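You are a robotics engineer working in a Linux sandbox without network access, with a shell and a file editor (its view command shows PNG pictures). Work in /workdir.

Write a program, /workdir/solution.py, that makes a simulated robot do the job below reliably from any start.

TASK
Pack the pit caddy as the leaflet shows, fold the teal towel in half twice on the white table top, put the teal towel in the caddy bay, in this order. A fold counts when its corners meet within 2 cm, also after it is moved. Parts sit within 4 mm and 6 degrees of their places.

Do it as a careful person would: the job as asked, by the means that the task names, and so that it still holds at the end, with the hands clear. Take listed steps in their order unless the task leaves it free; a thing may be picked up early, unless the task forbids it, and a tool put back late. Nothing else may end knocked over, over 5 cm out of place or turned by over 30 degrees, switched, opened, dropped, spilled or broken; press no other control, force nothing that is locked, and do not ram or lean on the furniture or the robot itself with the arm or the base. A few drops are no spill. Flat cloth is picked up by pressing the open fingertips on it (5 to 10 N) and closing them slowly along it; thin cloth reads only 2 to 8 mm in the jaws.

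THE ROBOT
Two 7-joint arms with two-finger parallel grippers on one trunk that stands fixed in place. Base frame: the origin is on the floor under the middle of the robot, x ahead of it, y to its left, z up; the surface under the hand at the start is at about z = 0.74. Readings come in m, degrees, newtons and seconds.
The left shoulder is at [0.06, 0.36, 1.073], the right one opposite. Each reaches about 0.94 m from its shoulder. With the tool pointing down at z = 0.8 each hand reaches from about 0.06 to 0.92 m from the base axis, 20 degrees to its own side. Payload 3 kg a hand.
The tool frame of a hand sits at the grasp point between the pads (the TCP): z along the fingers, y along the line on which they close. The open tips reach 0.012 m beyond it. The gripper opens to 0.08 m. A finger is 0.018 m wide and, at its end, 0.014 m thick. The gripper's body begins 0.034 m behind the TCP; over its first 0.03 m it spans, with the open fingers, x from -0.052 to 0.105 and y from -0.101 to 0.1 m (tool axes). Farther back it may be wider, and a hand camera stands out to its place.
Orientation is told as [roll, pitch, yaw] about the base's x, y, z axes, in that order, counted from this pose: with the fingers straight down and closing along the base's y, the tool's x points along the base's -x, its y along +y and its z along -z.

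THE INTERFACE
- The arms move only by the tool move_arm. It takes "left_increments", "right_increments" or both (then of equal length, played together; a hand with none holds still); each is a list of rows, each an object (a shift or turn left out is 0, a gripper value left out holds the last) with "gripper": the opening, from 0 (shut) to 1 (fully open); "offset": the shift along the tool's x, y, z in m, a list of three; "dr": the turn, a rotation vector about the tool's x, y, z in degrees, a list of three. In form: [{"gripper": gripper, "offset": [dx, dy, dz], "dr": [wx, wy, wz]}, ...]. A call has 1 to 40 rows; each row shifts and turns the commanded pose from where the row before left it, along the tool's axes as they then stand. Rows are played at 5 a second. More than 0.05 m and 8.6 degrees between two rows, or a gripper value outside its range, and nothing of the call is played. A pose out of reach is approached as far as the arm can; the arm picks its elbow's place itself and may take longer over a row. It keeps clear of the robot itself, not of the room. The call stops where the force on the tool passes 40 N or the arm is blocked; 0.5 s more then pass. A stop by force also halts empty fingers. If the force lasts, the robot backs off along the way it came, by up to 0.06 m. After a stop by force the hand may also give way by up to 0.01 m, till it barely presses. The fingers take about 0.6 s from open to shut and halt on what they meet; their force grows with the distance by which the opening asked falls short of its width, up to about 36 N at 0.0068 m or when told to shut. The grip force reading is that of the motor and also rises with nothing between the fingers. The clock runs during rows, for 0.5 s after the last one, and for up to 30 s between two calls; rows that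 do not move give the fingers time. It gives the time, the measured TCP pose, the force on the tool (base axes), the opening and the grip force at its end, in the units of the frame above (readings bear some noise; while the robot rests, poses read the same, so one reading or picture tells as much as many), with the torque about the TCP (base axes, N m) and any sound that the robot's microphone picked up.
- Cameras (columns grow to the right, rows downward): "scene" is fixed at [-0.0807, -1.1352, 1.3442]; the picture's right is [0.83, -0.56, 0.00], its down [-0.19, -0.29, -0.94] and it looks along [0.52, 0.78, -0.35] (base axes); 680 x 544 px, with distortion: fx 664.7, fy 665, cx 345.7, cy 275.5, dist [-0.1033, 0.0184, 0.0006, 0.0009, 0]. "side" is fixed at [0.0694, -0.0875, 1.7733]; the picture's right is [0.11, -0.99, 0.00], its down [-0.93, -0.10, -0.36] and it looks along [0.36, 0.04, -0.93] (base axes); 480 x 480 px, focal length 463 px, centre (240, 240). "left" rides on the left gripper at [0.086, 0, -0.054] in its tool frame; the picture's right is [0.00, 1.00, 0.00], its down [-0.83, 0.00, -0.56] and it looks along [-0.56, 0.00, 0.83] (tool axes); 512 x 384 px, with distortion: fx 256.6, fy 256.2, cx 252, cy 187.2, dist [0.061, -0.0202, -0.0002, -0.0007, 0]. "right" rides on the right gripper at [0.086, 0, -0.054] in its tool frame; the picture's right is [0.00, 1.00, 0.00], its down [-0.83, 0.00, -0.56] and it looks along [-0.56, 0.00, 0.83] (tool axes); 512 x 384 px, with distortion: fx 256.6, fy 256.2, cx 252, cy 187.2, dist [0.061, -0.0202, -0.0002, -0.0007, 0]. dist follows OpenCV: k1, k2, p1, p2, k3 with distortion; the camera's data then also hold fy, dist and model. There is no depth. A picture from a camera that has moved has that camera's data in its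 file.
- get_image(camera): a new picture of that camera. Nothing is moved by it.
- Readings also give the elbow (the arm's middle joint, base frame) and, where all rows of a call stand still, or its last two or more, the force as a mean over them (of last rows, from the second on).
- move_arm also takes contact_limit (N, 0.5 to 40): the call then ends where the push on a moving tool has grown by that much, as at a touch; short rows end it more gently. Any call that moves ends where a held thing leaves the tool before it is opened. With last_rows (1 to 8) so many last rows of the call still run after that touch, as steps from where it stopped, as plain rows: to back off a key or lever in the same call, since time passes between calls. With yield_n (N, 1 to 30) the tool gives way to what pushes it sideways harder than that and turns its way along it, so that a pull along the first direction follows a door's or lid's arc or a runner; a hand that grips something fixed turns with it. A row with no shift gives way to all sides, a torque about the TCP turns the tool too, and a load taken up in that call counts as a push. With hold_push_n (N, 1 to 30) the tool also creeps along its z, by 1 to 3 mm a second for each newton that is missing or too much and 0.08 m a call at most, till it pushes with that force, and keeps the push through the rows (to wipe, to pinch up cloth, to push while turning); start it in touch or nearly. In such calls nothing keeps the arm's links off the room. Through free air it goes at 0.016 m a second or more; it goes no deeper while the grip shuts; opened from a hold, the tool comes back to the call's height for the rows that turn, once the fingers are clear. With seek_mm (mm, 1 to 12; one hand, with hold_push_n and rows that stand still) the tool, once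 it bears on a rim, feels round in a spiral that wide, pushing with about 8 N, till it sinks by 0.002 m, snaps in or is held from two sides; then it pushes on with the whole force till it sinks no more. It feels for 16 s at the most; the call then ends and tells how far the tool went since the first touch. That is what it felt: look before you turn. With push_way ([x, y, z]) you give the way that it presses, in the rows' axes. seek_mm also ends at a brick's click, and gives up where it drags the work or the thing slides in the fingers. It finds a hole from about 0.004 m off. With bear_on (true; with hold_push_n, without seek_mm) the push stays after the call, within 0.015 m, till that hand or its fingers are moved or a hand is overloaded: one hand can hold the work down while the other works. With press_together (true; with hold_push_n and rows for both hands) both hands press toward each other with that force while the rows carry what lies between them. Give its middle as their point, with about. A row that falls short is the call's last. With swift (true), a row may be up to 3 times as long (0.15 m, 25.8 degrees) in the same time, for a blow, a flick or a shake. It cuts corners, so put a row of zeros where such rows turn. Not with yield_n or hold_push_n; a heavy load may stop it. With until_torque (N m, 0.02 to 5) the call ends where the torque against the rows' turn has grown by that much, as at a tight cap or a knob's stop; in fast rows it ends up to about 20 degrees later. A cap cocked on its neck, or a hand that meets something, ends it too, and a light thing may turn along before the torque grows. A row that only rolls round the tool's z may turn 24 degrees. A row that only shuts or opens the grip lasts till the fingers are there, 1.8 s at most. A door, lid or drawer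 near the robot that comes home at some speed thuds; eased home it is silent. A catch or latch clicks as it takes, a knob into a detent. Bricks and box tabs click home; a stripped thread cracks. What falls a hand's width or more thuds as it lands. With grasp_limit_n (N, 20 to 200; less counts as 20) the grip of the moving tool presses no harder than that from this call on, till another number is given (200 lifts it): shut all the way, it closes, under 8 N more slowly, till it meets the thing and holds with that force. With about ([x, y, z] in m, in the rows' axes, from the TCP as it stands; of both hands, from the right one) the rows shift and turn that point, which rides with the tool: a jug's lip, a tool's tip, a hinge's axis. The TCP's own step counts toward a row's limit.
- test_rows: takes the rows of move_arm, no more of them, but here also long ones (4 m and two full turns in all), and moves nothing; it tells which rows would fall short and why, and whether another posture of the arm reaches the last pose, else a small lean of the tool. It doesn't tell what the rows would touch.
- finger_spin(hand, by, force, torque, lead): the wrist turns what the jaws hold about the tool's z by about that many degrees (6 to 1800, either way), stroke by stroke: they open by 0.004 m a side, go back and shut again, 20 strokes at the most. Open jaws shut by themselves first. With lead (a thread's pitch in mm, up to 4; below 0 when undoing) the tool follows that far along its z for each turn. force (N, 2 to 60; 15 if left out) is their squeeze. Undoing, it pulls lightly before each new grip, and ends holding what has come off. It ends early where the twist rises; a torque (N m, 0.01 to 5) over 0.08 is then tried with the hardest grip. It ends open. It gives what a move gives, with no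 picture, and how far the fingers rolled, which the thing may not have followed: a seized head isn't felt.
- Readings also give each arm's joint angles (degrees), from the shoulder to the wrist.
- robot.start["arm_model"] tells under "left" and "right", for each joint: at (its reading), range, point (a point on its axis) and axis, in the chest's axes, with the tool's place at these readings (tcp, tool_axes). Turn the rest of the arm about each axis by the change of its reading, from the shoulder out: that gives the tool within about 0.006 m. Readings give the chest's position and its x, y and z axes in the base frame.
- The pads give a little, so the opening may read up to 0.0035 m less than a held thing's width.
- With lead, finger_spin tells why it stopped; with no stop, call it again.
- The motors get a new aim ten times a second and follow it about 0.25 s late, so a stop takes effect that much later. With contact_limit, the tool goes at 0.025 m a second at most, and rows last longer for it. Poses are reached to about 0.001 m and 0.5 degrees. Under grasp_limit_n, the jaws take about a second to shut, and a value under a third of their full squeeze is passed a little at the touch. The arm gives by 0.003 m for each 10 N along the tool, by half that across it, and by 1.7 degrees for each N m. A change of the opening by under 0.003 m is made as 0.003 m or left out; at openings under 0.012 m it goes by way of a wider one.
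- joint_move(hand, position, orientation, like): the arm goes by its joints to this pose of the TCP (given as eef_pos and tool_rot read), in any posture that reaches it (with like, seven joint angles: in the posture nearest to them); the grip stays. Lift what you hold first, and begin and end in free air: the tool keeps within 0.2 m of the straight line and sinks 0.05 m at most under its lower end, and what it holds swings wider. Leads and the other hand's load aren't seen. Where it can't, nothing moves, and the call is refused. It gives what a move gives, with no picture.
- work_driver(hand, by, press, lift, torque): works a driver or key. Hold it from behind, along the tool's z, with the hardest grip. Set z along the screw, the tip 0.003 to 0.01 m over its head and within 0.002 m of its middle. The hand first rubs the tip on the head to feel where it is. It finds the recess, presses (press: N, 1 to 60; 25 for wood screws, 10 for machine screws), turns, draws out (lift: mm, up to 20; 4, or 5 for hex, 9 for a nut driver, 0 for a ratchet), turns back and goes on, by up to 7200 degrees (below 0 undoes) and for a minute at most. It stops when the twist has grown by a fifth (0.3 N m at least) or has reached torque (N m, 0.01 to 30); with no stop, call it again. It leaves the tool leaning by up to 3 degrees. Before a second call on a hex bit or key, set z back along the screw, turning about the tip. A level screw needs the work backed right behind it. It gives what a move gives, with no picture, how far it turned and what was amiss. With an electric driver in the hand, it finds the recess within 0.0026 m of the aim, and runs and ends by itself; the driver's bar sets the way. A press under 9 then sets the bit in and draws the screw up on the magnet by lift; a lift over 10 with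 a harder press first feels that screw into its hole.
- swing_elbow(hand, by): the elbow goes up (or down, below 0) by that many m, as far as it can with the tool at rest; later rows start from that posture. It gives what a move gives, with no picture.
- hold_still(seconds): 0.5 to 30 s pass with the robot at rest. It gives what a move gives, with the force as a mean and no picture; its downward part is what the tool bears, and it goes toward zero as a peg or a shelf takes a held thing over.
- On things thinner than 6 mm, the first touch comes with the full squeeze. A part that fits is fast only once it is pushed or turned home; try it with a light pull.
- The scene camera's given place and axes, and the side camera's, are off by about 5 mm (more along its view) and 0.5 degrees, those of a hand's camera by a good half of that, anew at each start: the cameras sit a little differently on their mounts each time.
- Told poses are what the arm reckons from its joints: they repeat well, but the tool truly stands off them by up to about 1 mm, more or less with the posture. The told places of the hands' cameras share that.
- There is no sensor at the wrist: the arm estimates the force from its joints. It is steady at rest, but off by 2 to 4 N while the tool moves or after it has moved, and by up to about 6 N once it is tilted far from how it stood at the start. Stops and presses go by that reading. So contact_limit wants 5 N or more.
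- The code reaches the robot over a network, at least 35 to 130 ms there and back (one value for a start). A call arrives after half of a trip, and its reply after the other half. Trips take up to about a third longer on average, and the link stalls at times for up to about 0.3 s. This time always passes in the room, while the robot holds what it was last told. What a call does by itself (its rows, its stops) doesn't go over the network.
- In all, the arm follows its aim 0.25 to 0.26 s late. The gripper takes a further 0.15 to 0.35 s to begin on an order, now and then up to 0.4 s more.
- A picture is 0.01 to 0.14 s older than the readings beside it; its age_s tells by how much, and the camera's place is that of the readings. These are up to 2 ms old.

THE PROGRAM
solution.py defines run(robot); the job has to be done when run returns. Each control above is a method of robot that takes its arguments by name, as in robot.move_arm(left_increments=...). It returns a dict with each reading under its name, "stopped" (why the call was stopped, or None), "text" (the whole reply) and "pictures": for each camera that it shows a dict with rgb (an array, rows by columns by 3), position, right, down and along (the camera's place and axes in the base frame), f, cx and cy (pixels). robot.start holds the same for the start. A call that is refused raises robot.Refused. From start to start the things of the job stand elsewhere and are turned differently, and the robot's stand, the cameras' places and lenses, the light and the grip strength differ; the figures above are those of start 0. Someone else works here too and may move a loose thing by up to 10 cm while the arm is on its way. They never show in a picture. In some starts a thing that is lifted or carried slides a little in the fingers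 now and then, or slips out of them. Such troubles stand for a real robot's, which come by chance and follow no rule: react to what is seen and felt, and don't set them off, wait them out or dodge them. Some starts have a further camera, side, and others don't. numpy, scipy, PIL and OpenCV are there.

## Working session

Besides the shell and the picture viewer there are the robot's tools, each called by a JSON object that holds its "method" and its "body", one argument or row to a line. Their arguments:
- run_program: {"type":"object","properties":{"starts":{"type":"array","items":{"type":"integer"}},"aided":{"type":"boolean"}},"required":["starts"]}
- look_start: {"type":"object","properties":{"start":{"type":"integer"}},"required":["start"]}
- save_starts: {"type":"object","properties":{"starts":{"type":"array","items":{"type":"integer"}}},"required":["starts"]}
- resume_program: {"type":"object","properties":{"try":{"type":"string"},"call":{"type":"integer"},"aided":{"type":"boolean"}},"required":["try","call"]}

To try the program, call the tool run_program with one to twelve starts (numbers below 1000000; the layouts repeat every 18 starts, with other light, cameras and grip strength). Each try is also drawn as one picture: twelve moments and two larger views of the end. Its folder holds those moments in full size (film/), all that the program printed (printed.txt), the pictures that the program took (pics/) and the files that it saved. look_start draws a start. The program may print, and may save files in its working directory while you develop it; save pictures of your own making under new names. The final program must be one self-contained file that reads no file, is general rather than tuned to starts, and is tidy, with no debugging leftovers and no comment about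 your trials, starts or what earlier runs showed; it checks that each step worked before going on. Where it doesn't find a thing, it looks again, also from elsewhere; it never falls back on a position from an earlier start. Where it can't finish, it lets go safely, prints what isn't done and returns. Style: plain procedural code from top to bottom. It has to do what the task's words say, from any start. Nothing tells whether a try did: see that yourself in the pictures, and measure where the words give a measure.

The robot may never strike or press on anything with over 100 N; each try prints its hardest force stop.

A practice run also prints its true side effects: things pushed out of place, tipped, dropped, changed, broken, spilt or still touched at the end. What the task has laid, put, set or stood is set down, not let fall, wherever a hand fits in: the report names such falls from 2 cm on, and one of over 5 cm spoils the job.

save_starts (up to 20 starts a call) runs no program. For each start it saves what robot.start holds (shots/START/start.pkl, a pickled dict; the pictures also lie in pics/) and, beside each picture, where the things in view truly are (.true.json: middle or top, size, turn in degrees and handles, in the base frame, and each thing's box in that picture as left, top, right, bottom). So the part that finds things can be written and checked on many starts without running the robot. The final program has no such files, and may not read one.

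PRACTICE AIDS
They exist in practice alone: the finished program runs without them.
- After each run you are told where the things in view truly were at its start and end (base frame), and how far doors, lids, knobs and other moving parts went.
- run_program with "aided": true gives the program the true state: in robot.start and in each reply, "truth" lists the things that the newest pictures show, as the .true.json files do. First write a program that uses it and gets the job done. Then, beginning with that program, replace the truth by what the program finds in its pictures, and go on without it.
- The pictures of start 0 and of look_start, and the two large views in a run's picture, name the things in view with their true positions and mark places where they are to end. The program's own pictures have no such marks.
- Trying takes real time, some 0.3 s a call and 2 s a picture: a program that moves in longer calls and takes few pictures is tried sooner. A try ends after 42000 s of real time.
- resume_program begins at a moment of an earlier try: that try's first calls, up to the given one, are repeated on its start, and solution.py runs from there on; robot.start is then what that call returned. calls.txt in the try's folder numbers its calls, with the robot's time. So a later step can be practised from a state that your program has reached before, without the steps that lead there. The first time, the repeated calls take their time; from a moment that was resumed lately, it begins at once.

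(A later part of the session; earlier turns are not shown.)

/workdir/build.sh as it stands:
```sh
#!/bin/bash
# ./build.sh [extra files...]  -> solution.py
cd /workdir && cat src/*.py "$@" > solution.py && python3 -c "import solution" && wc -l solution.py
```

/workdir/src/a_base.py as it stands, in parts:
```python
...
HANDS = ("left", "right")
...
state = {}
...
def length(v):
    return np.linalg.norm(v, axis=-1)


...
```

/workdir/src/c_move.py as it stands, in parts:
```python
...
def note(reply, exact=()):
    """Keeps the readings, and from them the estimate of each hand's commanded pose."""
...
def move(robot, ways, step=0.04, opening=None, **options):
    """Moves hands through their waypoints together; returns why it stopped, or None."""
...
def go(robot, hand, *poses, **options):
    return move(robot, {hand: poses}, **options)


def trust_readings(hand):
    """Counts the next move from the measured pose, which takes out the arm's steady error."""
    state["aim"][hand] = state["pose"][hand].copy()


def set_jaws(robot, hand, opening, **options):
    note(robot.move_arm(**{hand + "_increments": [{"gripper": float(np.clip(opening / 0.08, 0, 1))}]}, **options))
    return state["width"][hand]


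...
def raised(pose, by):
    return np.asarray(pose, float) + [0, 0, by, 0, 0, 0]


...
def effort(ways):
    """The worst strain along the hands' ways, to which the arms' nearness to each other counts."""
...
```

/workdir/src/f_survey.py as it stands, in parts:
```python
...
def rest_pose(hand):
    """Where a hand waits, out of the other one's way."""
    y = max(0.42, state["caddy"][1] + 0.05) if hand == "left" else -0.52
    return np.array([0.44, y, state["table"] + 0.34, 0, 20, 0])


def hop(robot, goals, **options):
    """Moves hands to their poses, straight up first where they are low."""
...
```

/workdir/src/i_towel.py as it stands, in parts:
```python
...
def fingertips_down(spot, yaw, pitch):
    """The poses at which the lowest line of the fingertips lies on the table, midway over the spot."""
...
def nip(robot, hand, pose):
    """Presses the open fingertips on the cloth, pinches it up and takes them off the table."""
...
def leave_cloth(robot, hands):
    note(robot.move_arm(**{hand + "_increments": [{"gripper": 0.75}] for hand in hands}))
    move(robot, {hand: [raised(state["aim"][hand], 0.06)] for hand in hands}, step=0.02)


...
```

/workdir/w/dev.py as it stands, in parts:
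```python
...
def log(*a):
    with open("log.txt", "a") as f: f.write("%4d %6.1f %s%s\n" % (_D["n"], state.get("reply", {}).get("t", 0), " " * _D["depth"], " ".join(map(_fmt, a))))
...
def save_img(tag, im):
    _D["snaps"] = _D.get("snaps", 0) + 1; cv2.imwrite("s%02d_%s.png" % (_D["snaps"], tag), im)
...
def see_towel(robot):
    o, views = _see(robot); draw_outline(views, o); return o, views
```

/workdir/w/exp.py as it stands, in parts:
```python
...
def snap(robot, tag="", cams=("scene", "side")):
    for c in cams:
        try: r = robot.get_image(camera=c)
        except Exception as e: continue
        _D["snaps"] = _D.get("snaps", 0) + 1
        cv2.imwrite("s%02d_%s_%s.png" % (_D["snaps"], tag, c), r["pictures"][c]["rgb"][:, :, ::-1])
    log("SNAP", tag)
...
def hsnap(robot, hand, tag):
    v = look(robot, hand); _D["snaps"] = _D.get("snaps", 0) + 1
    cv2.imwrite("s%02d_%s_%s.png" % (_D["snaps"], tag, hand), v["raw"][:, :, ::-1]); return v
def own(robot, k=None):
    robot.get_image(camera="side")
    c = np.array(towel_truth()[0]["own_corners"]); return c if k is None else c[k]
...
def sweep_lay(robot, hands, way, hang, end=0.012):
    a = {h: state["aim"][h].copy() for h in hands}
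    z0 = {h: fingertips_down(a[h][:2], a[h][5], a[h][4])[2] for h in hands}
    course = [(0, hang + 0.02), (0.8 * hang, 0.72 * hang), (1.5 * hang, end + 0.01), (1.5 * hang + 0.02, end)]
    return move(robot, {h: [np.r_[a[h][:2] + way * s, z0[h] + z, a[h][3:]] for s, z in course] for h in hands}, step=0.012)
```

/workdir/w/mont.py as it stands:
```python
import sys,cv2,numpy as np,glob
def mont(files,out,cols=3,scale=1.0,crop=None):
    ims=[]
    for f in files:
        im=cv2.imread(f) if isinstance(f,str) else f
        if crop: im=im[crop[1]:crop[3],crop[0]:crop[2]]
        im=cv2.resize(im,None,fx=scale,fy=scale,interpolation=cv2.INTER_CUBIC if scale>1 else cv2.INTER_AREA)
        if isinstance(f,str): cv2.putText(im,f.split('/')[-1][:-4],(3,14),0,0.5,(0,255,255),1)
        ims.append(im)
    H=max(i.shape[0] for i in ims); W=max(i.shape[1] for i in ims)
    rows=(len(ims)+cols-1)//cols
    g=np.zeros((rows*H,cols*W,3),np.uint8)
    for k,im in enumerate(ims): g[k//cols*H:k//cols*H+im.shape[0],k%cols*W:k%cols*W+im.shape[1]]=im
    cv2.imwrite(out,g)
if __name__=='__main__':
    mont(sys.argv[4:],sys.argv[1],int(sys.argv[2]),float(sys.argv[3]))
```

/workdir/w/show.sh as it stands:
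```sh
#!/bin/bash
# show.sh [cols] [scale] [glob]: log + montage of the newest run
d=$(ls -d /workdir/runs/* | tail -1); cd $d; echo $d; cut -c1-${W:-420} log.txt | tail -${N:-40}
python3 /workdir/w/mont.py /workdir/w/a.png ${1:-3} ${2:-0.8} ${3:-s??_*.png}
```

{"method": "resume_program", "body": {
  "try": "038_start0",
  "call": 665,
  "aided": true
}}

```text
start 0: the program ran to its end; ended at 1144 s after 61 calls; force stops 7, the hardest at 70 N; side effects: none; picture: runs/039_start0/film.png
truly, at the start (base frame, m): white dish wheel middle [0.401, -0.104, 0.752], turned -163.0 degrees; white dish wheel middle [0.381, -0.009, 0.752], turned -73.0 degrees; white dish wheel middle [0.522, -0.069, 0.752], turned 60.0 degrees; white dish wheel middle [0.614, -0.023, 0.752], turned -75.0 degrees; red oil bottle middle [0.305, -0.12, 0.784], turned 99.0 degrees; yellow oil bottle middle [0.663, 0.083, 0.784], turned 179.0 degrees; green oil bottle middle [0.4, -0.232, 0.784], turned -148.0 degrees; purple oil bottle middle [0.53, -0.155, 0.784], turned -168.0 degrees; short race pack middle [0.52, -0.224, 0.788], turned -136.0 degrees; short race pack middle [0.629, -0.112, 0.788], turned -123.0 degrees; teal towel middle [0.697, -0.257, 0.759], its own corners [[0.663, -0.213, 0.744], [0.61, -0.301, 0.741], [0.785, -0.3, 0.741], [0.756, -0.135, 0.741]], 24% lying open; white table top top [0.6, -0.25, 0.74], turned -90.0 degrees; caddy bay top [0.408, 0.18, 0.744], turned -90.0 degrees; leaflet middle [0.795, 0.13, 0.873], turned -88.0 degrees; pit caddy middle [0.46, 0.18, 0.799], turned -90.0 degrees; yellow club t-shirt middle [0.475, -0.608, 0.776], its own corners (two of the hem, then the upper outer ends) [[0.396, -0.607, 0.742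], [0.468, -0.597, 0.742], [0.522, -0.7, 0.741], [0.42, -0.525, 0.741]], the middle of its top edge [0.556, -0.62, 0.745], 19% lying open
truly, at the end (base frame, m): white dish wheel middle [0.554, 0.269, 0.831], turned 177.0 degrees; white dish wheel middle [0.554, 0.268, 0.756], turned -114.0 degrees; white dish wheel middle [0.553, 0.269, 0.806], turned -73.0 degrees; white dish wheel middle [0.554, 0.268, 0.781], turned 116.0 degrees; red oil bottle middle [0.528, 0.209, 0.788], turned 39.0 degrees; yellow oil bottle middle [0.58, 0.209, 0.788], turned 119.0 degrees; green oil bottle middle [0.528, 0.079, 0.788], turned -116.0 degrees; purple oil bottle middle [0.58, 0.079, 0.788], turned 163.0 degrees; short race pack middle [0.554, 0.122, 0.792], turned 90.0 degrees; short race pack middle [0.554, 0.165, 0.792], turned -90.0 degrees; teal towel middle [0.46, -0.242, 0.744], its own corners [[0.514, -0.432, 0.741], [0.523, -0.405, 0.741], [0.544, -0.079, 0.741], [0.515, -0.049, 0.741]], 48% lying open; white table top top [0.6, -0.25, 0.74], turned -90.0 degrees; caddy bay top [0.408, 0.18, 0.744], turned -90.0 degrees; yellow club t-shirt middle [0.475, -0.608, 0.776], its own corners (two of the hem, then the upper outer ends) [[0.396, -0.607, 0.742], [0.468, -0.597, 0.742], [0.522, -0.7, 0.741], [0.42, -0.525, 0.741]], the middle of its top edge [0.556, -0.62, 0.745], 19% lying open; pit caddy middle [0.46, 0.18, 0.799], turned -90.0 degrees; leaflet middle [0.81, 0.128, 0.873], turned -85.0 degrees
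```

```bash
cd /workdir && d=$(ls -d runs/* | tail -1); grep -E "RES|TRUE|STOP|Error" $d/log.txt | cut -c1-260 ; N=0 w/show.sh 4 0.8
```

```text
   5 1063.5 STOP stopped in row 5 (right hand): the force on the tool passed its limit at 63 N (the readings are from after the stop); the commanded pose is now the measured one [] [r, [ 0.4498 -0.23    0.7559], [-2.3 -0.2  3.4], 0.0499, [ 0.12 -0.18  0.01], [
   6 1065.3 STOP stopped in row 5 (right hand): the force on the tool passed its limit at 66 N (the readings are from after the stop); the commanded pose is now the measured one [] [r, [ 0.4506 -0.2304  0.7555], [-1.8 -0.7  5.6], 0.0234, [ 0.05 -0.23 -0.07], [
  10 1072.1 RES {y:-0.23,pitch:12,push:11} [0.0234, 0.002291, 0.001891,  on the tool passed its limit at 66 N (the reading, [ 4.  9. -9. -4.], [  4.  14. -13.  -4.]]
  14 1074.9 STOP stopped in row 6 (right hand): the force on the tool passed its limit at 54 N (the readings are from after the stop); the commanded pose is now the measured one [] [r, [ 0.4553 -0.3192  0.7551], [1.4 2.  2.3], 0.049, [-0.14  0.18 -0.16], [-0.1
  15 1077.2 STOP stopped in row 2 (right hand): the force on the tool passed its limit at 61 N (the readings are from after the stop); the commanded pose is now the measured one [] [r, [ 0.4551 -0.3194  0.7547], [0.1 1.7 1.4], 0.039, [-0.09  0.02 -0.11], [0.  
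  18 1078.5 STOP stopped in row 1 (right hand): the force on the tool passed its limit at 70 N (the readings are from after the stop); the commanded pose is now the measured one [] [r, [ 0.4553 -0.3192  0.7548], [-1.8 -0.6  2.8], 0.0102, [ 0.08 -0.09  0.04], [
  19 1079.9 RES {y:-0.32,pitch:0,push:10} [0.039, 0.0031, 0.0027,  on the tool passed its limit at 61 N (the reading, [0. 0. 0. 0.], [ 1. 11.  0.  0.]]
  28 1097.5 RES {y:-0.14,pitch:30,push:16} [0.0051, 0.001708, 0.001808, , [-1.  0. -6. -2.], [-1.  0.  1.  1.]]
  37 1109.0 RES {y:-0.23,x:0.51,pitch:12,push:8} [0.0029, 0.002791, 0.002791, , [  0.   5. -19.  -1.], [  0.   6. -19.  -1.]]
  42 1113.7 STOP stopped in row 6 (right hand): the force on the tool passed its limit at 70 N (the readings are from after the stop); the commanded pose is now the measured one [] [r, [ 0.3945 -0.2994  0.7567], [-3.  -0.1  2.1], 0.0186, [ 0.16 -0.3   0.13], [
  45 1115.6 STOP stopped in row 6 (right hand): the force on the tool passed its limit at 47 N (the readings are from after the stop); the commanded pose is now the measured one [] [r, [ 0.3953 -0.2997  0.7557], [-0.8 -2.1  2.6], 0.0496, [ 0.16 -0.07 -0.09], [
  46 1118.5 RES {y:-0.3,x:0.4,pitch:12,push:8} [0.0186, 0.002191, 0.003091,  on the tool passed its limit at 70 N (the reading, [ 0. -3. -1.  0.], [-3. -5. -1. -2.]]
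  55 1135.6 RES {y:-0.16,pitch:0,push:6,w:0.07} [0.0035, 0.0027, 0.0022, , [-1.  0. -6. -3.], [-1.  0. -9. -7.]]
  61 1144.1 TRUE [ 0.514 -0.432  0.741  0.523 -0.405  0.741  0.544 -0.079  0.741  0.515 -0.049  0.741] [0.028 0.327 0.042 0.383 0.354 0.356]
/workdir/runs/039_start0
```

View /workdir/w/a.png

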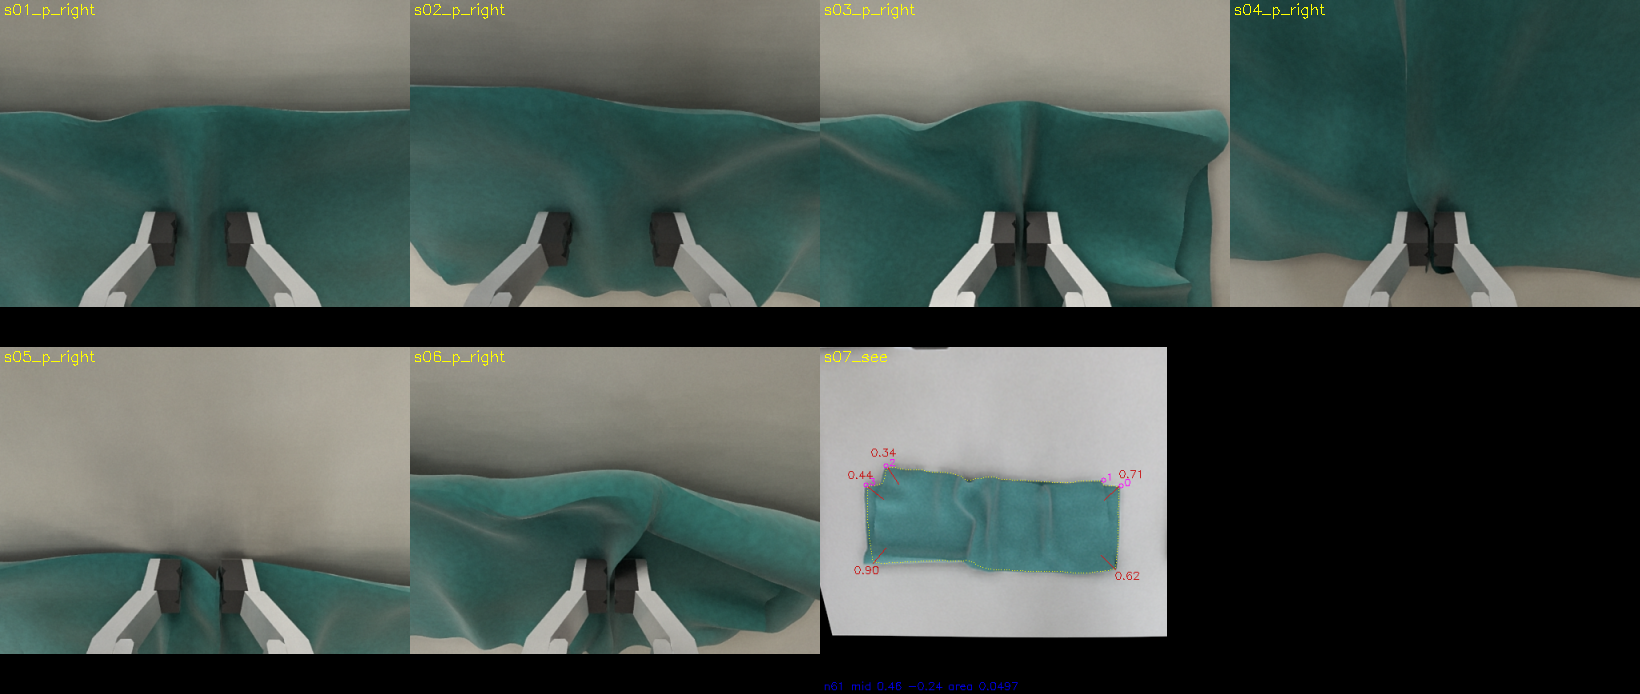

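```bash
cd /workdir
cat > w/e1.py <<'E'
CKPT = 0
def T(robot, tag): log(tag, own(robot).ravel(), state["width"])
def experiment(robot):
    h = "right"
    hop(robot, {"left": np.r_[0.5, 0.03, 0.86, 0, -20, -90], h: np.r_[0.42, -0.234, 0.9, 0, -15, 0]}, opening=0.05)
    p = fingertips_down([0.393, -0.234], 0, -15)
    nip(robot, h, p); T(robot, "nip"); hsnap(robot, h, "nip")
    go(robot, h, raised(p, 0.03), step=0.01); T(robot, "3cm"); hsnap(robot, "left", "3cm")
    go(robot, h, raised(p, 0.06), step=0.01); T(robot, "6cm"); hsnap(robot, "left", "6cm"); snap(robot, "6cm", ("scene",))
    go(robot, h, raised(p, 0.015), step=0.01); set_jaws(robot, h, 0.05)
    go(robot, h, raised(p, 0.08) + [0.05, 0, 0, 0, 0, 0], step=0.02); T(robot, "free"); hsnap(robot, h, "free"); hsnap(robot, "left", "free")
    see_towel(robot)
E
./build.sh w/dev.py w/exp.py w/e1.py
```

```text
1955 solution.py
```

{"method": "resume_program", "body": {
  "try": "038_start0",
  "call": 665,
  "aided": true
}}

```text
start 0: the program ran to its end; ended at 1089 s after 27 calls; force stops 1, the hardest at 47 N; side effects: none; picture: runs/040_start0/film.png
truly, at the start (base frame, m): white dish wheel middle [0.401, -0.104, 0.752], turned -163.0 degrees; white dish wheel middle [0.381, -0.009, 0.752], turned -73.0 degrees; white dish wheel middle [0.522, -0.069, 0.752], turned 60.0 degrees; white dish wheel middle [0.614, -0.023, 0.752], turned -75.0 degrees; red oil bottle middle [0.305, -0.12, 0.784], turned 99.0 degrees; yellow oil bottle middle [0.663, 0.083, 0.784], turned 179.0 degrees; green oil bottle middle [0.4, -0.232, 0.784], turned -148.0 degrees; purple oil bottle middle [0.53, -0.155, 0.784], turned -168.0 degrees; short race pack middle [0.52, -0.224, 0.788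], turned -136.0 degrees; short race pack middle [0.629, -0.112, 0.788], turned -123.0 degrees; teal towel middle [0.697, -0.257, 0.759], its own corners [[0.663, -0.213, 0.744], [0.61, -0.301, 0.741], [0.785, -0.3, 0.741], [0.756, -0.135, 0.741]], 24% lying open; white table top top [0.6, -0.25, 0.74], turned -90.0 degrees; caddy bay top [0.408, 0.18, 0.744], turned -90.0 degrees; leaflet middle [0.795, 0.13, 0.873], turned -88.0 degrees; pit caddy middle [0.46, 0.18, 0.799], turned -90.0 degrees; yellow club t-shirt middle [0.475, -0.608, 0.776], its own corners (two of the hem, then the upper outer ends) [[0.396, -0.607, 0.742], [0.468, -0.597, 0.742], [0.522, -0.7, 0.741], [0.42, -0.525, 0.741]], the middle of its top edge [0.556, -0.62, 0.745], 19% lying open
truly, at the end (base frame, m): white dish wheel middle [0.554, 0.269, 0.831], turned 177.0 degrees; white dish wheel middle [0.554, 0.268, 0.756], turned -114.0 degrees; white dish wheel middle [0.553, 0.269, 0.806], turned -73.0 degrees; white dish wheel middle [0.554, 0.268, 0.781], turned 116.0 degrees; red oil bottle middle [0.528, 0.209, 0.788], turned 39.0 degrees; yellow oil bottle middle [0.58, 0.209, 0.788], turned 119.0 degrees; green oil bottle middle [0.528, 0.079, 0.788], turned -116.0 degrees; purple oil bottle middle [0.58, 0.079, 0.788], turned 163.0 degrees; short race pack middle [0.554, 0.122, 0.792], turned 90.0 degrees; short race pack middle [0.554, 0.165, 0.792], turned -90.0 degrees; teal towel middle [0.446, -0.234, 0.745], its own corners [[0.497, -0.411, 0.741], [0.499, -0.408, 0.741], [0.505, -0.06, 0.742], [0.502, -0.055, 0.741]], 45% lying open; white table top top [0.6, -0.25, 0.74], turned -90.0 degrees; caddy bay top [0.408, 0.18, 0.744], turned -90.0 degrees; yellow club t-shirt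 middle [0.475, -0.608, 0.776], its own corners (two of the hem, then the upper outer ends) [[0.396, -0.607, 0.742], [0.468, -0.597, 0.742], [0.522, -0.7, 0.741], [0.42, -0.525, 0.741]], the middle of its top edge [0.556, -0.62, 0.745], 19% lying open; pit caddy middle [0.46, 0.18, 0.799], turned -90.0 degrees; leaflet middle [0.81, 0.128, 0.873], turned -85.0 degrees
```

```bash
cd /workdir && d=$(ls -d runs/* | tail -1); grep -v SWING $d/log.txt | cut -c1-230 ; N=0 w/show.sh 4 0.8
```

```text
   3 1062.5  move None [] [r, [ 0.3981 -0.2345  0.7593], [-1.  -0.2 -0.5], 0.0499]
   4 1064.1  STOP stopped in row 13 (right hand): the force on the tool passed its limit at 47 N (the readings are from after the stop); the commanded pose is now the measured one [] [r, [ 0.398  -0.2348  0.7559], [-2.9 -1.8  3.5]
   5 1068.4  move None [] [r, [ 0.3982 -0.235   0.7564], [-1.1 -1.6  0.6], 0.0042, [ 0.3  -0.08  0.  ], [  0.2 -14.7   0.1]]
   6 1070.8 nip  right [  0.3986  -0.234    0.7539   0.     -15.       0.    ] -> True 
   7 1070.8 nip [ 0.503 -0.426  0.741  0.505 -0.423  0.741  0.508 -0.047  0.742  0.506 -0.043  0.741] {left:0.0499,right:0.0042}
  10 1072.2 3cm [ 0.501 -0.423  0.741  0.503 -0.42   0.741  0.508 -0.048  0.742  0.506 -0.044  0.741] {left:0.0499,right:0.0042}
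  13 1073.8 6cm [ 0.496 -0.411  0.741  0.499 -0.408  0.741  0.505 -0.061  0.742  0.502 -0.055  0.741] {left:0.0499,right:0.0042}
  15 1073.8 SNAP 6cm
  17 1077.2 set_jaws  right 0.05 -> 0.0502 
  19 1078.8 free [ 0.497 -0.411  0.741  0.499 -0.408  0.741  0.505 -0.06   0.742  0.502 -0.055  0.741] {left:0.0499,right:0.0502}
  27 1088.5 TRUE [ 0.497 -0.411  0.741  0.499 -0.408  0.741  0.505 -0.06   0.742  0.502 -0.055  0.741] [0.004 0.348 0.006 0.356 0.351 0.353]
/workdir/runs/040_start0
```

View /workdir/w/a.png

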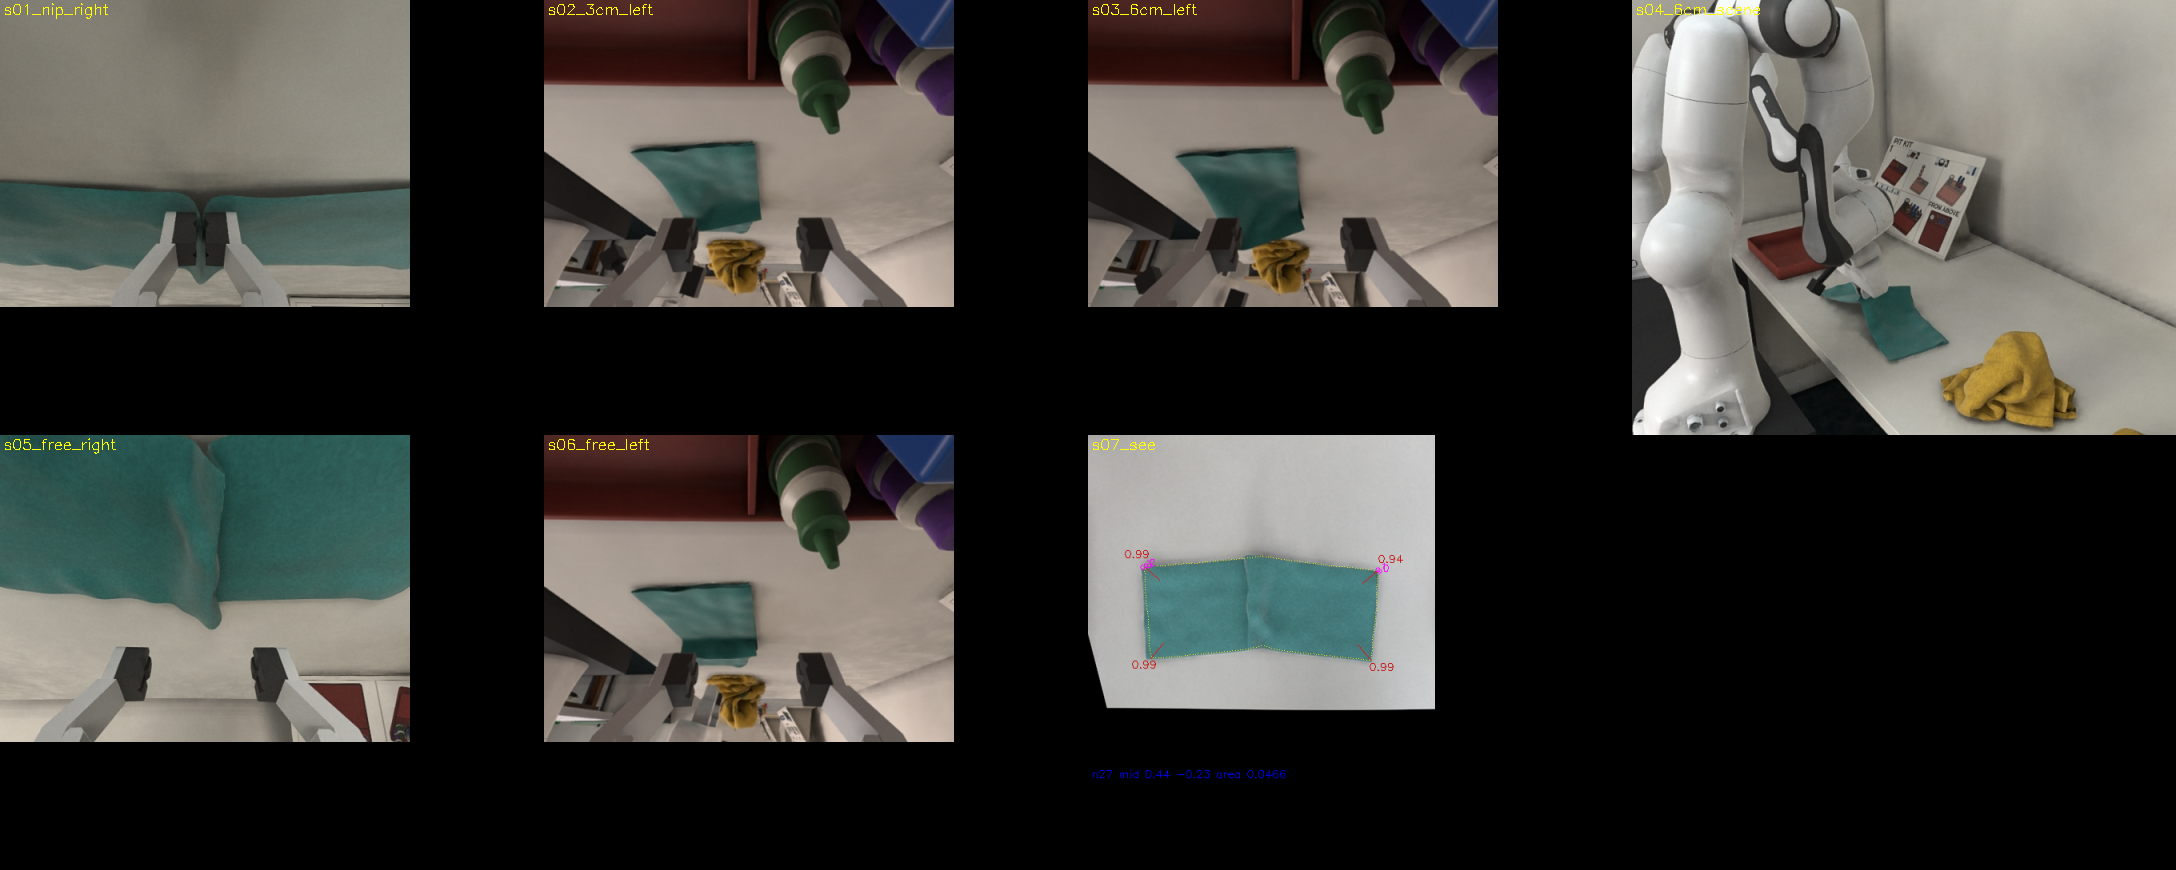

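```bash
cd /workdir
cat > w/e1.py <<'E'
CKPT = 0
def T(robot, tag): log(tag, own(robot).ravel(), state["width"])
def experiment(robot):
    h = "right"
    hop(robot, {"left": rest_pose("left"), h: np.r_[0.46, -0.234, 0.9, 0, 0, 0]}, opening=0.07)
    p = fingertips_down([0.465, -0.234], 0, 0)
    go(robot, h, raised(p, 0.05)); trust_readings(h); hsnap(robot, h, "above"); go(robot, h, raised(p, 0.007), step=0.02)
    note(robot.move_arm(right_increments=[{"gripper": g} for g in np.linspace(0.7, 0, 6)]))
    T(robot, "grip"); hsnap(robot, h, "grip")
    go(robot, h, raised(p, 0.22), step=0.015); T(robot, "hang"); hsnap(robot, h, "hang"); snap(robot, "hang", ("scene",))
    go(robot, h, state["aim"][h] + [0.05, 0.1, 0, 0, 0, 0], step=0.015)
    sweep_lay(robot, [h], np.array([0, -1.0]), 0.175, 0.016); T(robot, "laid"); hsnap(robot, h, "laid")
    leave_cloth(robot, [h]); go(robot, h, state["aim"][h] + [0, 0.08, 0.03, 0, 0, 0]); hsnap(robot, h, "left")
    see_towel(robot)
E
./build.sh w/dev.py w/exp.py w/e1.py
```

```text
1957 solution.py
```

{"method": "resume_program", "body": {
  "try": "040_start0",
  "call": 692,
  "aided": true
}}

```text
start 0: the program ran to its end; ended at 1123 s after 25 calls; force stops 1, the hardest at 47 N; side effects: none; picture: runs/041_start0/film.png
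truly, at the start (base frame, m): white dish wheel middle [0.401, -0.104, 0.752], turned -163.0 degrees; white dish wheel middle [0.381, -0.009, 0.752], turned -73.0 degrees; white dish wheel middle [0.522, -0.069, 0.752], turned 60.0 degrees; white dish wheel middle [0.614, -0.023, 0.752], turned -75.0 degrees; red oil bottle middle [0.305, -0.12, 0.784], turned 99.0 degrees; yellow oil bottle middle [0.663, 0.083, 0.784], turned 179.0 degrees; green oil bottle middle [0.4, -0.232, 0.784], turned -148.0 degrees; purple oil bottle middle [0.53, -0.155, 0.784], turned -168.0 degrees; short race pack middle [0.52, -0.224, 0.788], turned -136.0 degrees; short race pack middle [0.629, -0.112, 0.788], turned -123.0 degrees; teal towel middle [0.697, -0.257, 0.759], its own corners [[0.663, -0.213, 0.744], [0.61, -0.301, 0.741], [0.785, -0.3, 0.741], [0.756, -0.135, 0.741]], 24% lying open; white table top top [0.6, -0.25, 0.74], turned -90.0 degrees; caddy bay top [0.408, 0.18, 0.744], turned -90.0 degrees; leaflet middle [0.795, 0.13, 0.873], turned -88.0 degrees; pit caddy middle [0.46, 0.18, 0.799], turned -90.0 degrees; yellow club t-shirt middle [0.475, -0.608, 0.776], its own corners (two of the hem, then the upper outer ends) [[0.396, -0.607, 0.742], [0.468, -0.597, 0.742], [0.522, -0.7, 0.741], [0.42, -0.525, 0.741]], the middle of its top edge [0.556, -0.62, 0.745], 19% lying open
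truly, at the end (base frame, m): white dish wheel middle [0.554, 0.269, 0.831], turned 177.0 degrees; white dish wheel middle [0.554, 0.268, 0.756], turned -114.0 degrees; white dish wheel middle [0.553, 0.269, 0.806], turned -73.0 degrees; white dish wheel middle [0.554, 0.268, 0.781], turned 116.0 degrees; red oil bottle middle [0.528, 0.209, 0.788], turned 39.0 degrees; yellow oil bottle middle [0.58, 0.209, 0.788], turned 119.0 degrees; green oil bottle middle [0.528, 0.079, 0.788], turned -116.0 degrees; purple oil bottle middle [0.58, 0.079, 0.788], turned 163.0 degrees; short race pack middle [0.554, 0.122, 0.792], turned 90.0 degrees; short race pack middle [0.554, 0.165, 0.792], turned -90.0 degrees; teal towel middle [0.498, -0.354, 0.745], its own corners [[0.549, -0.247, 0.741], [0.563, -0.273, 0.743], [0.567, -0.262, 0.741], [0.548, -0.249, 0.743]], 26% lying open; white table top top [0.6, -0.25, 0.74], turned -90.0 degrees; caddy bay top [0.408, 0.18, 0.744], turned -90.0 degrees; yellow club t-shirt middle [0.475, -0.608, 0.776], its own corners (two of the hem, then the upper outer ends) [[0.396, -0.607, 0.742], [0.468, -0.597, 0.742], [0.522, -0.7, 0.741], [0.42, -0.525, 0.741]], the middle of its top edge [0.556, -0.62, 0.745], 19% lying open; pit caddy middle [0.46, 0.18, 0.799], turned -90.0 degrees; leaflet middle [0.81, 0.128, 0.873], turned -85.0 degrees
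```

```bash
cd /workdir && d=$(ls -d runs/* | tail -1); grep -v SWING $d/log.txt | cut -c1-230 ; N=0 w/show.sh 4 0.7
```

```text
   1 1088.7 STOP stopped in row 11 (left hand): the arm was blocked (forearm on something outside); the commanded pose is now the measured one [] [l, [0.4639 0.2815 1.0842], [ 0.2 -2.7 -1. ], 0.0701] [r, [ 0.4783 -0.2748  0.9609],
   6 1097.3 grip [ 0.496 -0.411  0.741  0.502 -0.398  0.741  0.509 -0.073  0.742  0.502 -0.065  0.741] {left:0.0701,right:0.0035}
   9 1101.1 hang [ 0.487 -0.23   0.773  0.496 -0.231  0.794  0.507 -0.232  0.795  0.487 -0.228  0.782] {left:0.0701,right:0.0032}
  11 1101.1 SNAP hang
  14 1110.9 laid [ 0.549 -0.247  0.741  0.563 -0.273  0.743  0.567 -0.262  0.741  0.548 -0.249  0.743] {left:0.0701,right:0.0032}
  25 1122.2 TRUE [ 0.549 -0.247  0.741  0.563 -0.273  0.743  0.567 -0.262  0.741  0.548 -0.249  0.743] [0.03  0.012 0.023 0.003 0.023 0.028]
/workdir/runs/041_start0
```

View /workdir/w/a.png

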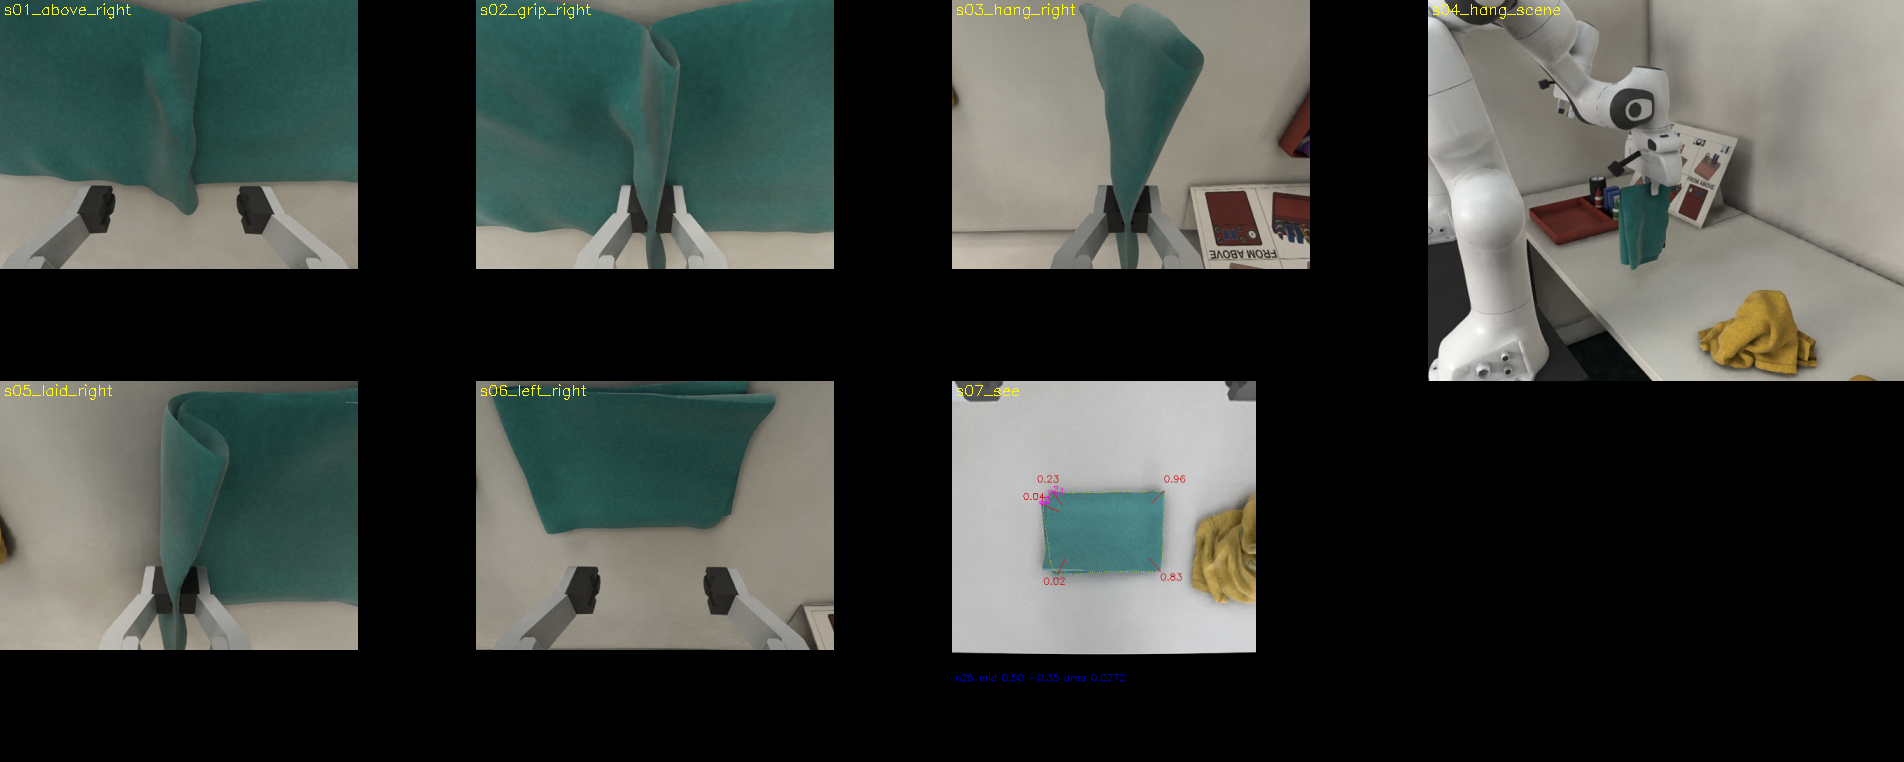

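```bash
cd /workdir
cat > w/e1.py <<'E'
CKPT = 0
def T(robot, tag): log(tag, own(robot).ravel(), state["width"])
def experiment(robot):
    p = fingertips_down([0.393, -0.234], 0, -15)
    q = fingertips_down([0.56, -0.234], 180, -15)
    hop(robot, {"right": np.r_[0.62, -0.4, 1.05, 0, -15, 150]}, opening=0.08)
    hop(robot, {"left": np.r_[0.42, -0.1, 1.0, 0, -15, 0]}, opening=0.05)
    go(robot, "left", raised(p, 0.1))
    nip(robot, "left", p); T(robot, "nip")
    go(robot, "right", raised(q, 0.2), raised(q, 0.07))
    for z in (0.04, 0.07, 0.10, 0.13, 0.17, 0.22):
        go(robot, "left", raised(p, z), step=0.01); T(robot, z); hsnap(robot, "right", "z%d" % (z * 100))
        v = robot.get_image(camera="scene")["pictures"]["scene"]["rgb"]; save_img("sc", cv2.resize(v[240:432, 220:476, ::-1], (512, 384), interpolation=cv2.INTER_CUBIC))
E
./build.sh w/dev.py w/exp.py w/e1.py
```

```text
1956 solution.py
```

{"method": "resume_program", "body": {
  "try": "038_start0",
  "call": 665,
  "aided": true
}}

```text
start 0: the program ran to its end; ended at 1091 s after 33 calls; force stops 0; side effects: pit towel is still touched; picture: runs/042_start0/film.png
truly, at the start (base frame, m): white dish wheel middle [0.401, -0.104, 0.752], turned -163.0 degrees; white dish wheel middle [0.381, -0.009, 0.752], turned -73.0 degrees; white dish wheel middle [0.522, -0.069, 0.752], turned 60.0 degrees; white dish wheel middle [0.614, -0.023, 0.752], turned -75.0 degrees; red oil bottle middle [0.305, -0.12, 0.784], turned 99.0 degrees; yellow oil bottle middle [0.663, 0.083, 0.784], turned 179.0 degrees; green oil bottle middle [0.4, -0.232, 0.784], turned -148.0 degrees; purple oil bottle middle [0.53, -0.155, 0.784], turned -168.0 degrees; short race pack middle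 [0.52, -0.224, 0.788], turned -136.0 degrees; short race pack middle [0.629, -0.112, 0.788], turned -123.0 degrees; teal towel middle [0.697, -0.257, 0.759], its own corners [[0.663, -0.213, 0.744], [0.61, -0.301, 0.741], [0.785, -0.3, 0.741], [0.756, -0.135, 0.741]], 24% lying open; white table top top [0.6, -0.25, 0.74], turned -90.0 degrees; caddy bay top [0.408, 0.18, 0.744], turned -90.0 degrees; leaflet middle [0.795, 0.13, 0.873], turned -88.0 degrees; pit caddy middle [0.46, 0.18, 0.799], turned -90.0 degrees; yellow club t-shirt middle [0.475, -0.608, 0.776], its own corners (two of the hem, then the upper outer ends) [[0.396, -0.607, 0.742], [0.468, -0.597, 0.742], [0.522, -0.7, 0.741], [0.42, -0.525, 0.741]], the middle of its top edge [0.556, -0.62, 0.745], 19% lying open
truly, at the end (base frame, m): white dish wheel middle [0.554, 0.269, 0.831], turned 177.0 degrees; white dish wheel middle [0.554, 0.268, 0.756], turned -114.0 degrees; white dish wheel middle [0.553, 0.269, 0.806], turned -73.0 degrees; white dish wheel middle [0.554, 0.268, 0.781], turned 116.0 degrees; red oil bottle middle [0.528, 0.209, 0.788], turned 39.0 degrees; yellow oil bottle middle [0.58, 0.209, 0.788], turned 119.0 degrees; green oil bottle middle [0.528, 0.079, 0.788], turned -116.0 degrees; purple oil bottle middle [0.58, 0.079, 0.788], turned 163.0 degrees; short race pack middle [0.554, 0.122, 0.792], turned 90.0 degrees; short race pack middle [0.554, 0.165, 0.792], turned -90.0 degrees; teal towel middle [0.432, -0.234, 0.82], its own corners [[0.473, -0.296, 0.741], [0.476, -0.293, 0.741], [0.486, -0.191, 0.741], [0.474, -0.189, 0.741]], 15% lying open; white table top top [0.6, -0.25, 0.74], turned -90.0 degrees; caddy bay top [0.408, 0.18, 0.744], turned -90.0 degrees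; yellow club t-shirt middle [0.475, -0.608, 0.776], its own corners (two of the hem, then the upper outer ends) [[0.396, -0.607, 0.742], [0.468, -0.597, 0.742], [0.522, -0.7, 0.741], [0.42, -0.525, 0.741]], the middle of its top edge [0.556, -0.62, 0.745], 19% lying open; pit caddy middle [0.46, 0.18, 0.799], turned -90.0 degrees; leaflet middle [0.81, 0.128, 0.873], turned -85.0 degrees
```

```bash
cd /workdir && d=$(ls -d runs/* | tail -1); grep -v SWING $d/log.txt | cut -c1-230 ; N=0 w/show.sh 4 0.7
```

```text
   5 1067.0  move None [] [l, [ 0.3987 -0.2338  0.7588], [ 1.1 -1.9  0.8], 0.0499]
   6 1068.6  move None [] [l, [ 0.3982 -0.2344  0.7568], [ 0.6 -2.4  6. ], 0.0042, [0.22 0.06 0.06], [ -0.1 -15.    0.1]]
   7 1078.4 nip  left [  0.3986  -0.234    0.7539   0.     -15.       0.    ] -> True 
   8 1078.4 nip [ 0.501 -0.425  0.741  0.503 -0.423  0.741  0.507 -0.046  0.742  0.505 -0.042  0.741] {left:0.0038,right:0.08}
  11 1082.9 0.04 [ 0.499 -0.418  0.741  0.501 -0.415  0.741  0.506 -0.054  0.742  0.504 -0.05   0.741] {left:0.0038,right:0.08}
  15 1084.5 0.07 [ 0.496 -0.403  0.741  0.498 -0.4    0.741  0.503 -0.071  0.742  0.501 -0.067  0.741] {left:0.0038,right:0.08}
  19 1086.3 0.1 [ 0.491 -0.381  0.741  0.493 -0.378  0.741  0.498 -0.098  0.742  0.496 -0.093  0.741] {left:0.0038,right:0.08}
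  23 1087.8 0.13 [ 0.485 -0.353  0.741  0.487 -0.35   0.741  0.491 -0.133  0.742  0.489 -0.128  0.741] {left:0.0038,right:0.08}
  27 1089.6 0.17 [ 0.476 -0.304  0.741  0.478 -0.3    0.741  0.487 -0.186  0.741  0.475 -0.187  0.741] {left:0.0038,right:0.08}
  30 1089.6 TEXT left hand out of reach, approached as far as the arm can: row 1 (row 1: the arm would meet the other arm; short by 0.003 m and 0.0 degrees)
  31 1090.8 0.22 [ 0.473 -0.296  0.741  0.476 -0.293  0.741  0.486 -0.191  0.741  0.474 -0.189  0.741] {left:0.0038,right:0.08}
/workdir/runs/042_start0
```

View /workdir/w/a.png

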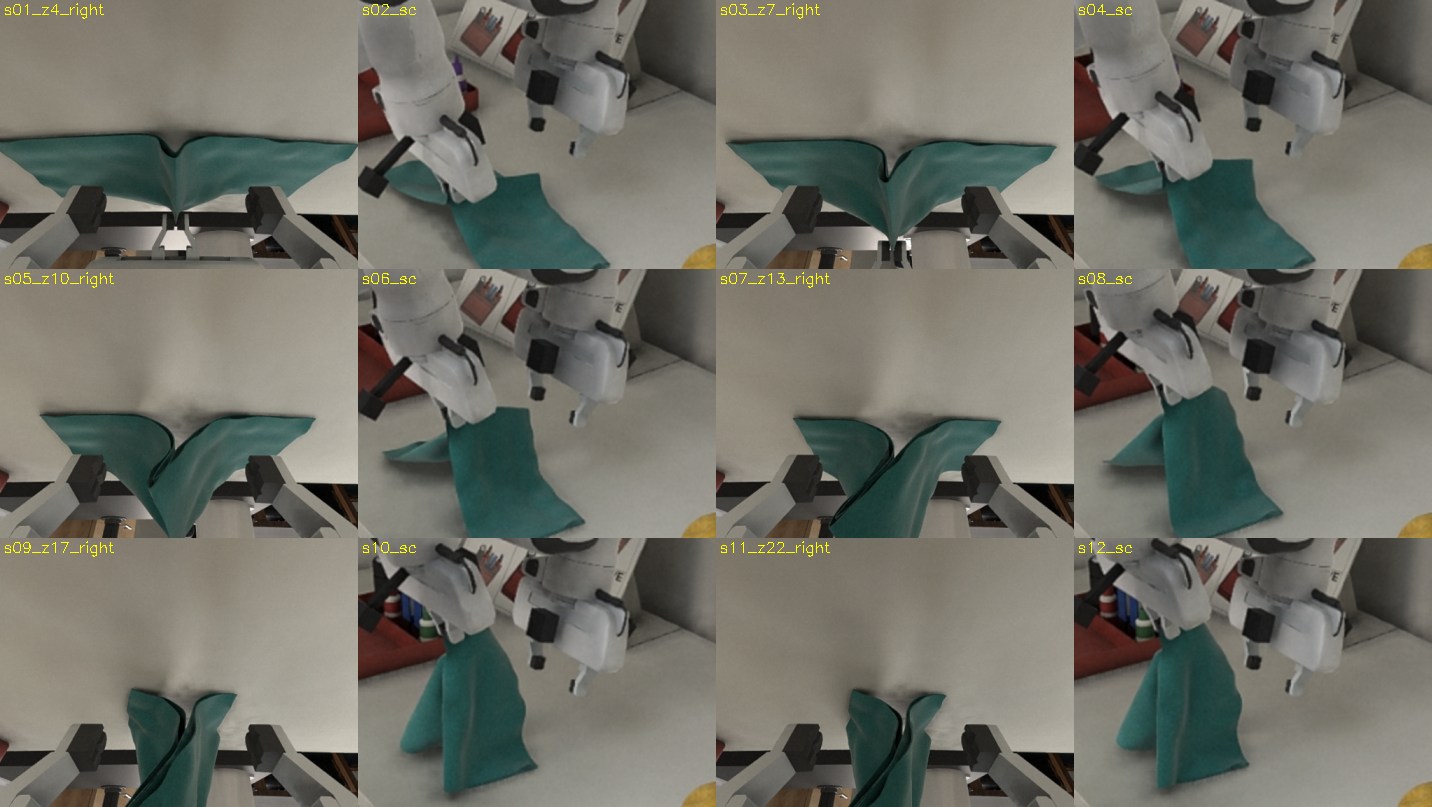

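```bash
cd /workdir
cat > w/e1.py <<'E'
CKPT = 0
def T(robot, tag):
    c = own(robot); log(tag, c.ravel(), np.array([length(c[i] - c[j]) for i, j in ((0, 1), (1, 2), (2, 3), (3, 0), (0, 2), (1, 3))]).round(3), state["width"])
def sc(robot):
    v = robot.get_image(camera="scene")["pictures"]["scene"]["rgb"]; save_img("sc", cv2.resize(v[240:432, 220:476, ::-1], (512, 384), interpolation=cv2.INTER_CUBIC))
def experiment(robot):
    p = fingertips_down([0.393, -0.234], 0, -15)
    q = fingertips_down([0.508, -0.234], 180, -20)
    hop(robot, {"right": np.r_[0.62, -0.4, 1.05, 0, -15, 150]}, opening=0.08)
    hop(robot, {"left": np.r_[0.42, -0.1, 1.0, 0, -15, 0]}, opening=0.05)
    go(robot, "left", raised(p, 0.1))
    nip(robot, "left", p); T(robot, "nip")
    go(robot, "left", raised(p, 0.085) + [0, 0, 0, 0, -5, 0], step=0.01)
    log(effort({"left": state["aim"]["left"][None], "right": raised(q, 0.04)[None]}), effort({"left": state["aim"]["left"][None], "right": raised(q, 0.10)[None]}))
    go(robot, "right", raised(q, 0.2) + [0.08, 0, 0, 0, 0, 0], raised(q, 0.10) + [0.05, 0, 0, 0, 0, 0], raised(q, 0.045)); hsnap(robot, "right", "open")
    note(robot.move_arm(right_increments=[{"gripper": g} for g in np.linspace(0.7, 0, 4)])); hsnap(robot, "right", "shut"); T(robot, "grip"); sc(robot)
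    move(robot, {"left": [raised(state["aim"]["left"], 0.13)], "right": [raised(state["aim"]["right"], 0.16) + [0.003, 0, 0, 0, 0, 0]]}, step=0.015)
    T(robot, "hang"); sc(robot); hsnap(robot, "right", "hang")
    move(robot, {h: [state["aim"][h] + [0.03, -0.16, 0, 0, 0, 0]] for h in HANDS}, step=0.015)
    sweep_lay(robot, HANDS, np.array([0, 1.0]), 0.172, 0.014); T(robot, "laid"); hsnap(robot, "right", "laid")
    leave_cloth(robot, HANDS); hsnap(robot, "right", "left")
    see_towel(robot)
E
./build.sh w/dev.py w/exp.py w/e1.py
```

```text
1965 solution.py
```

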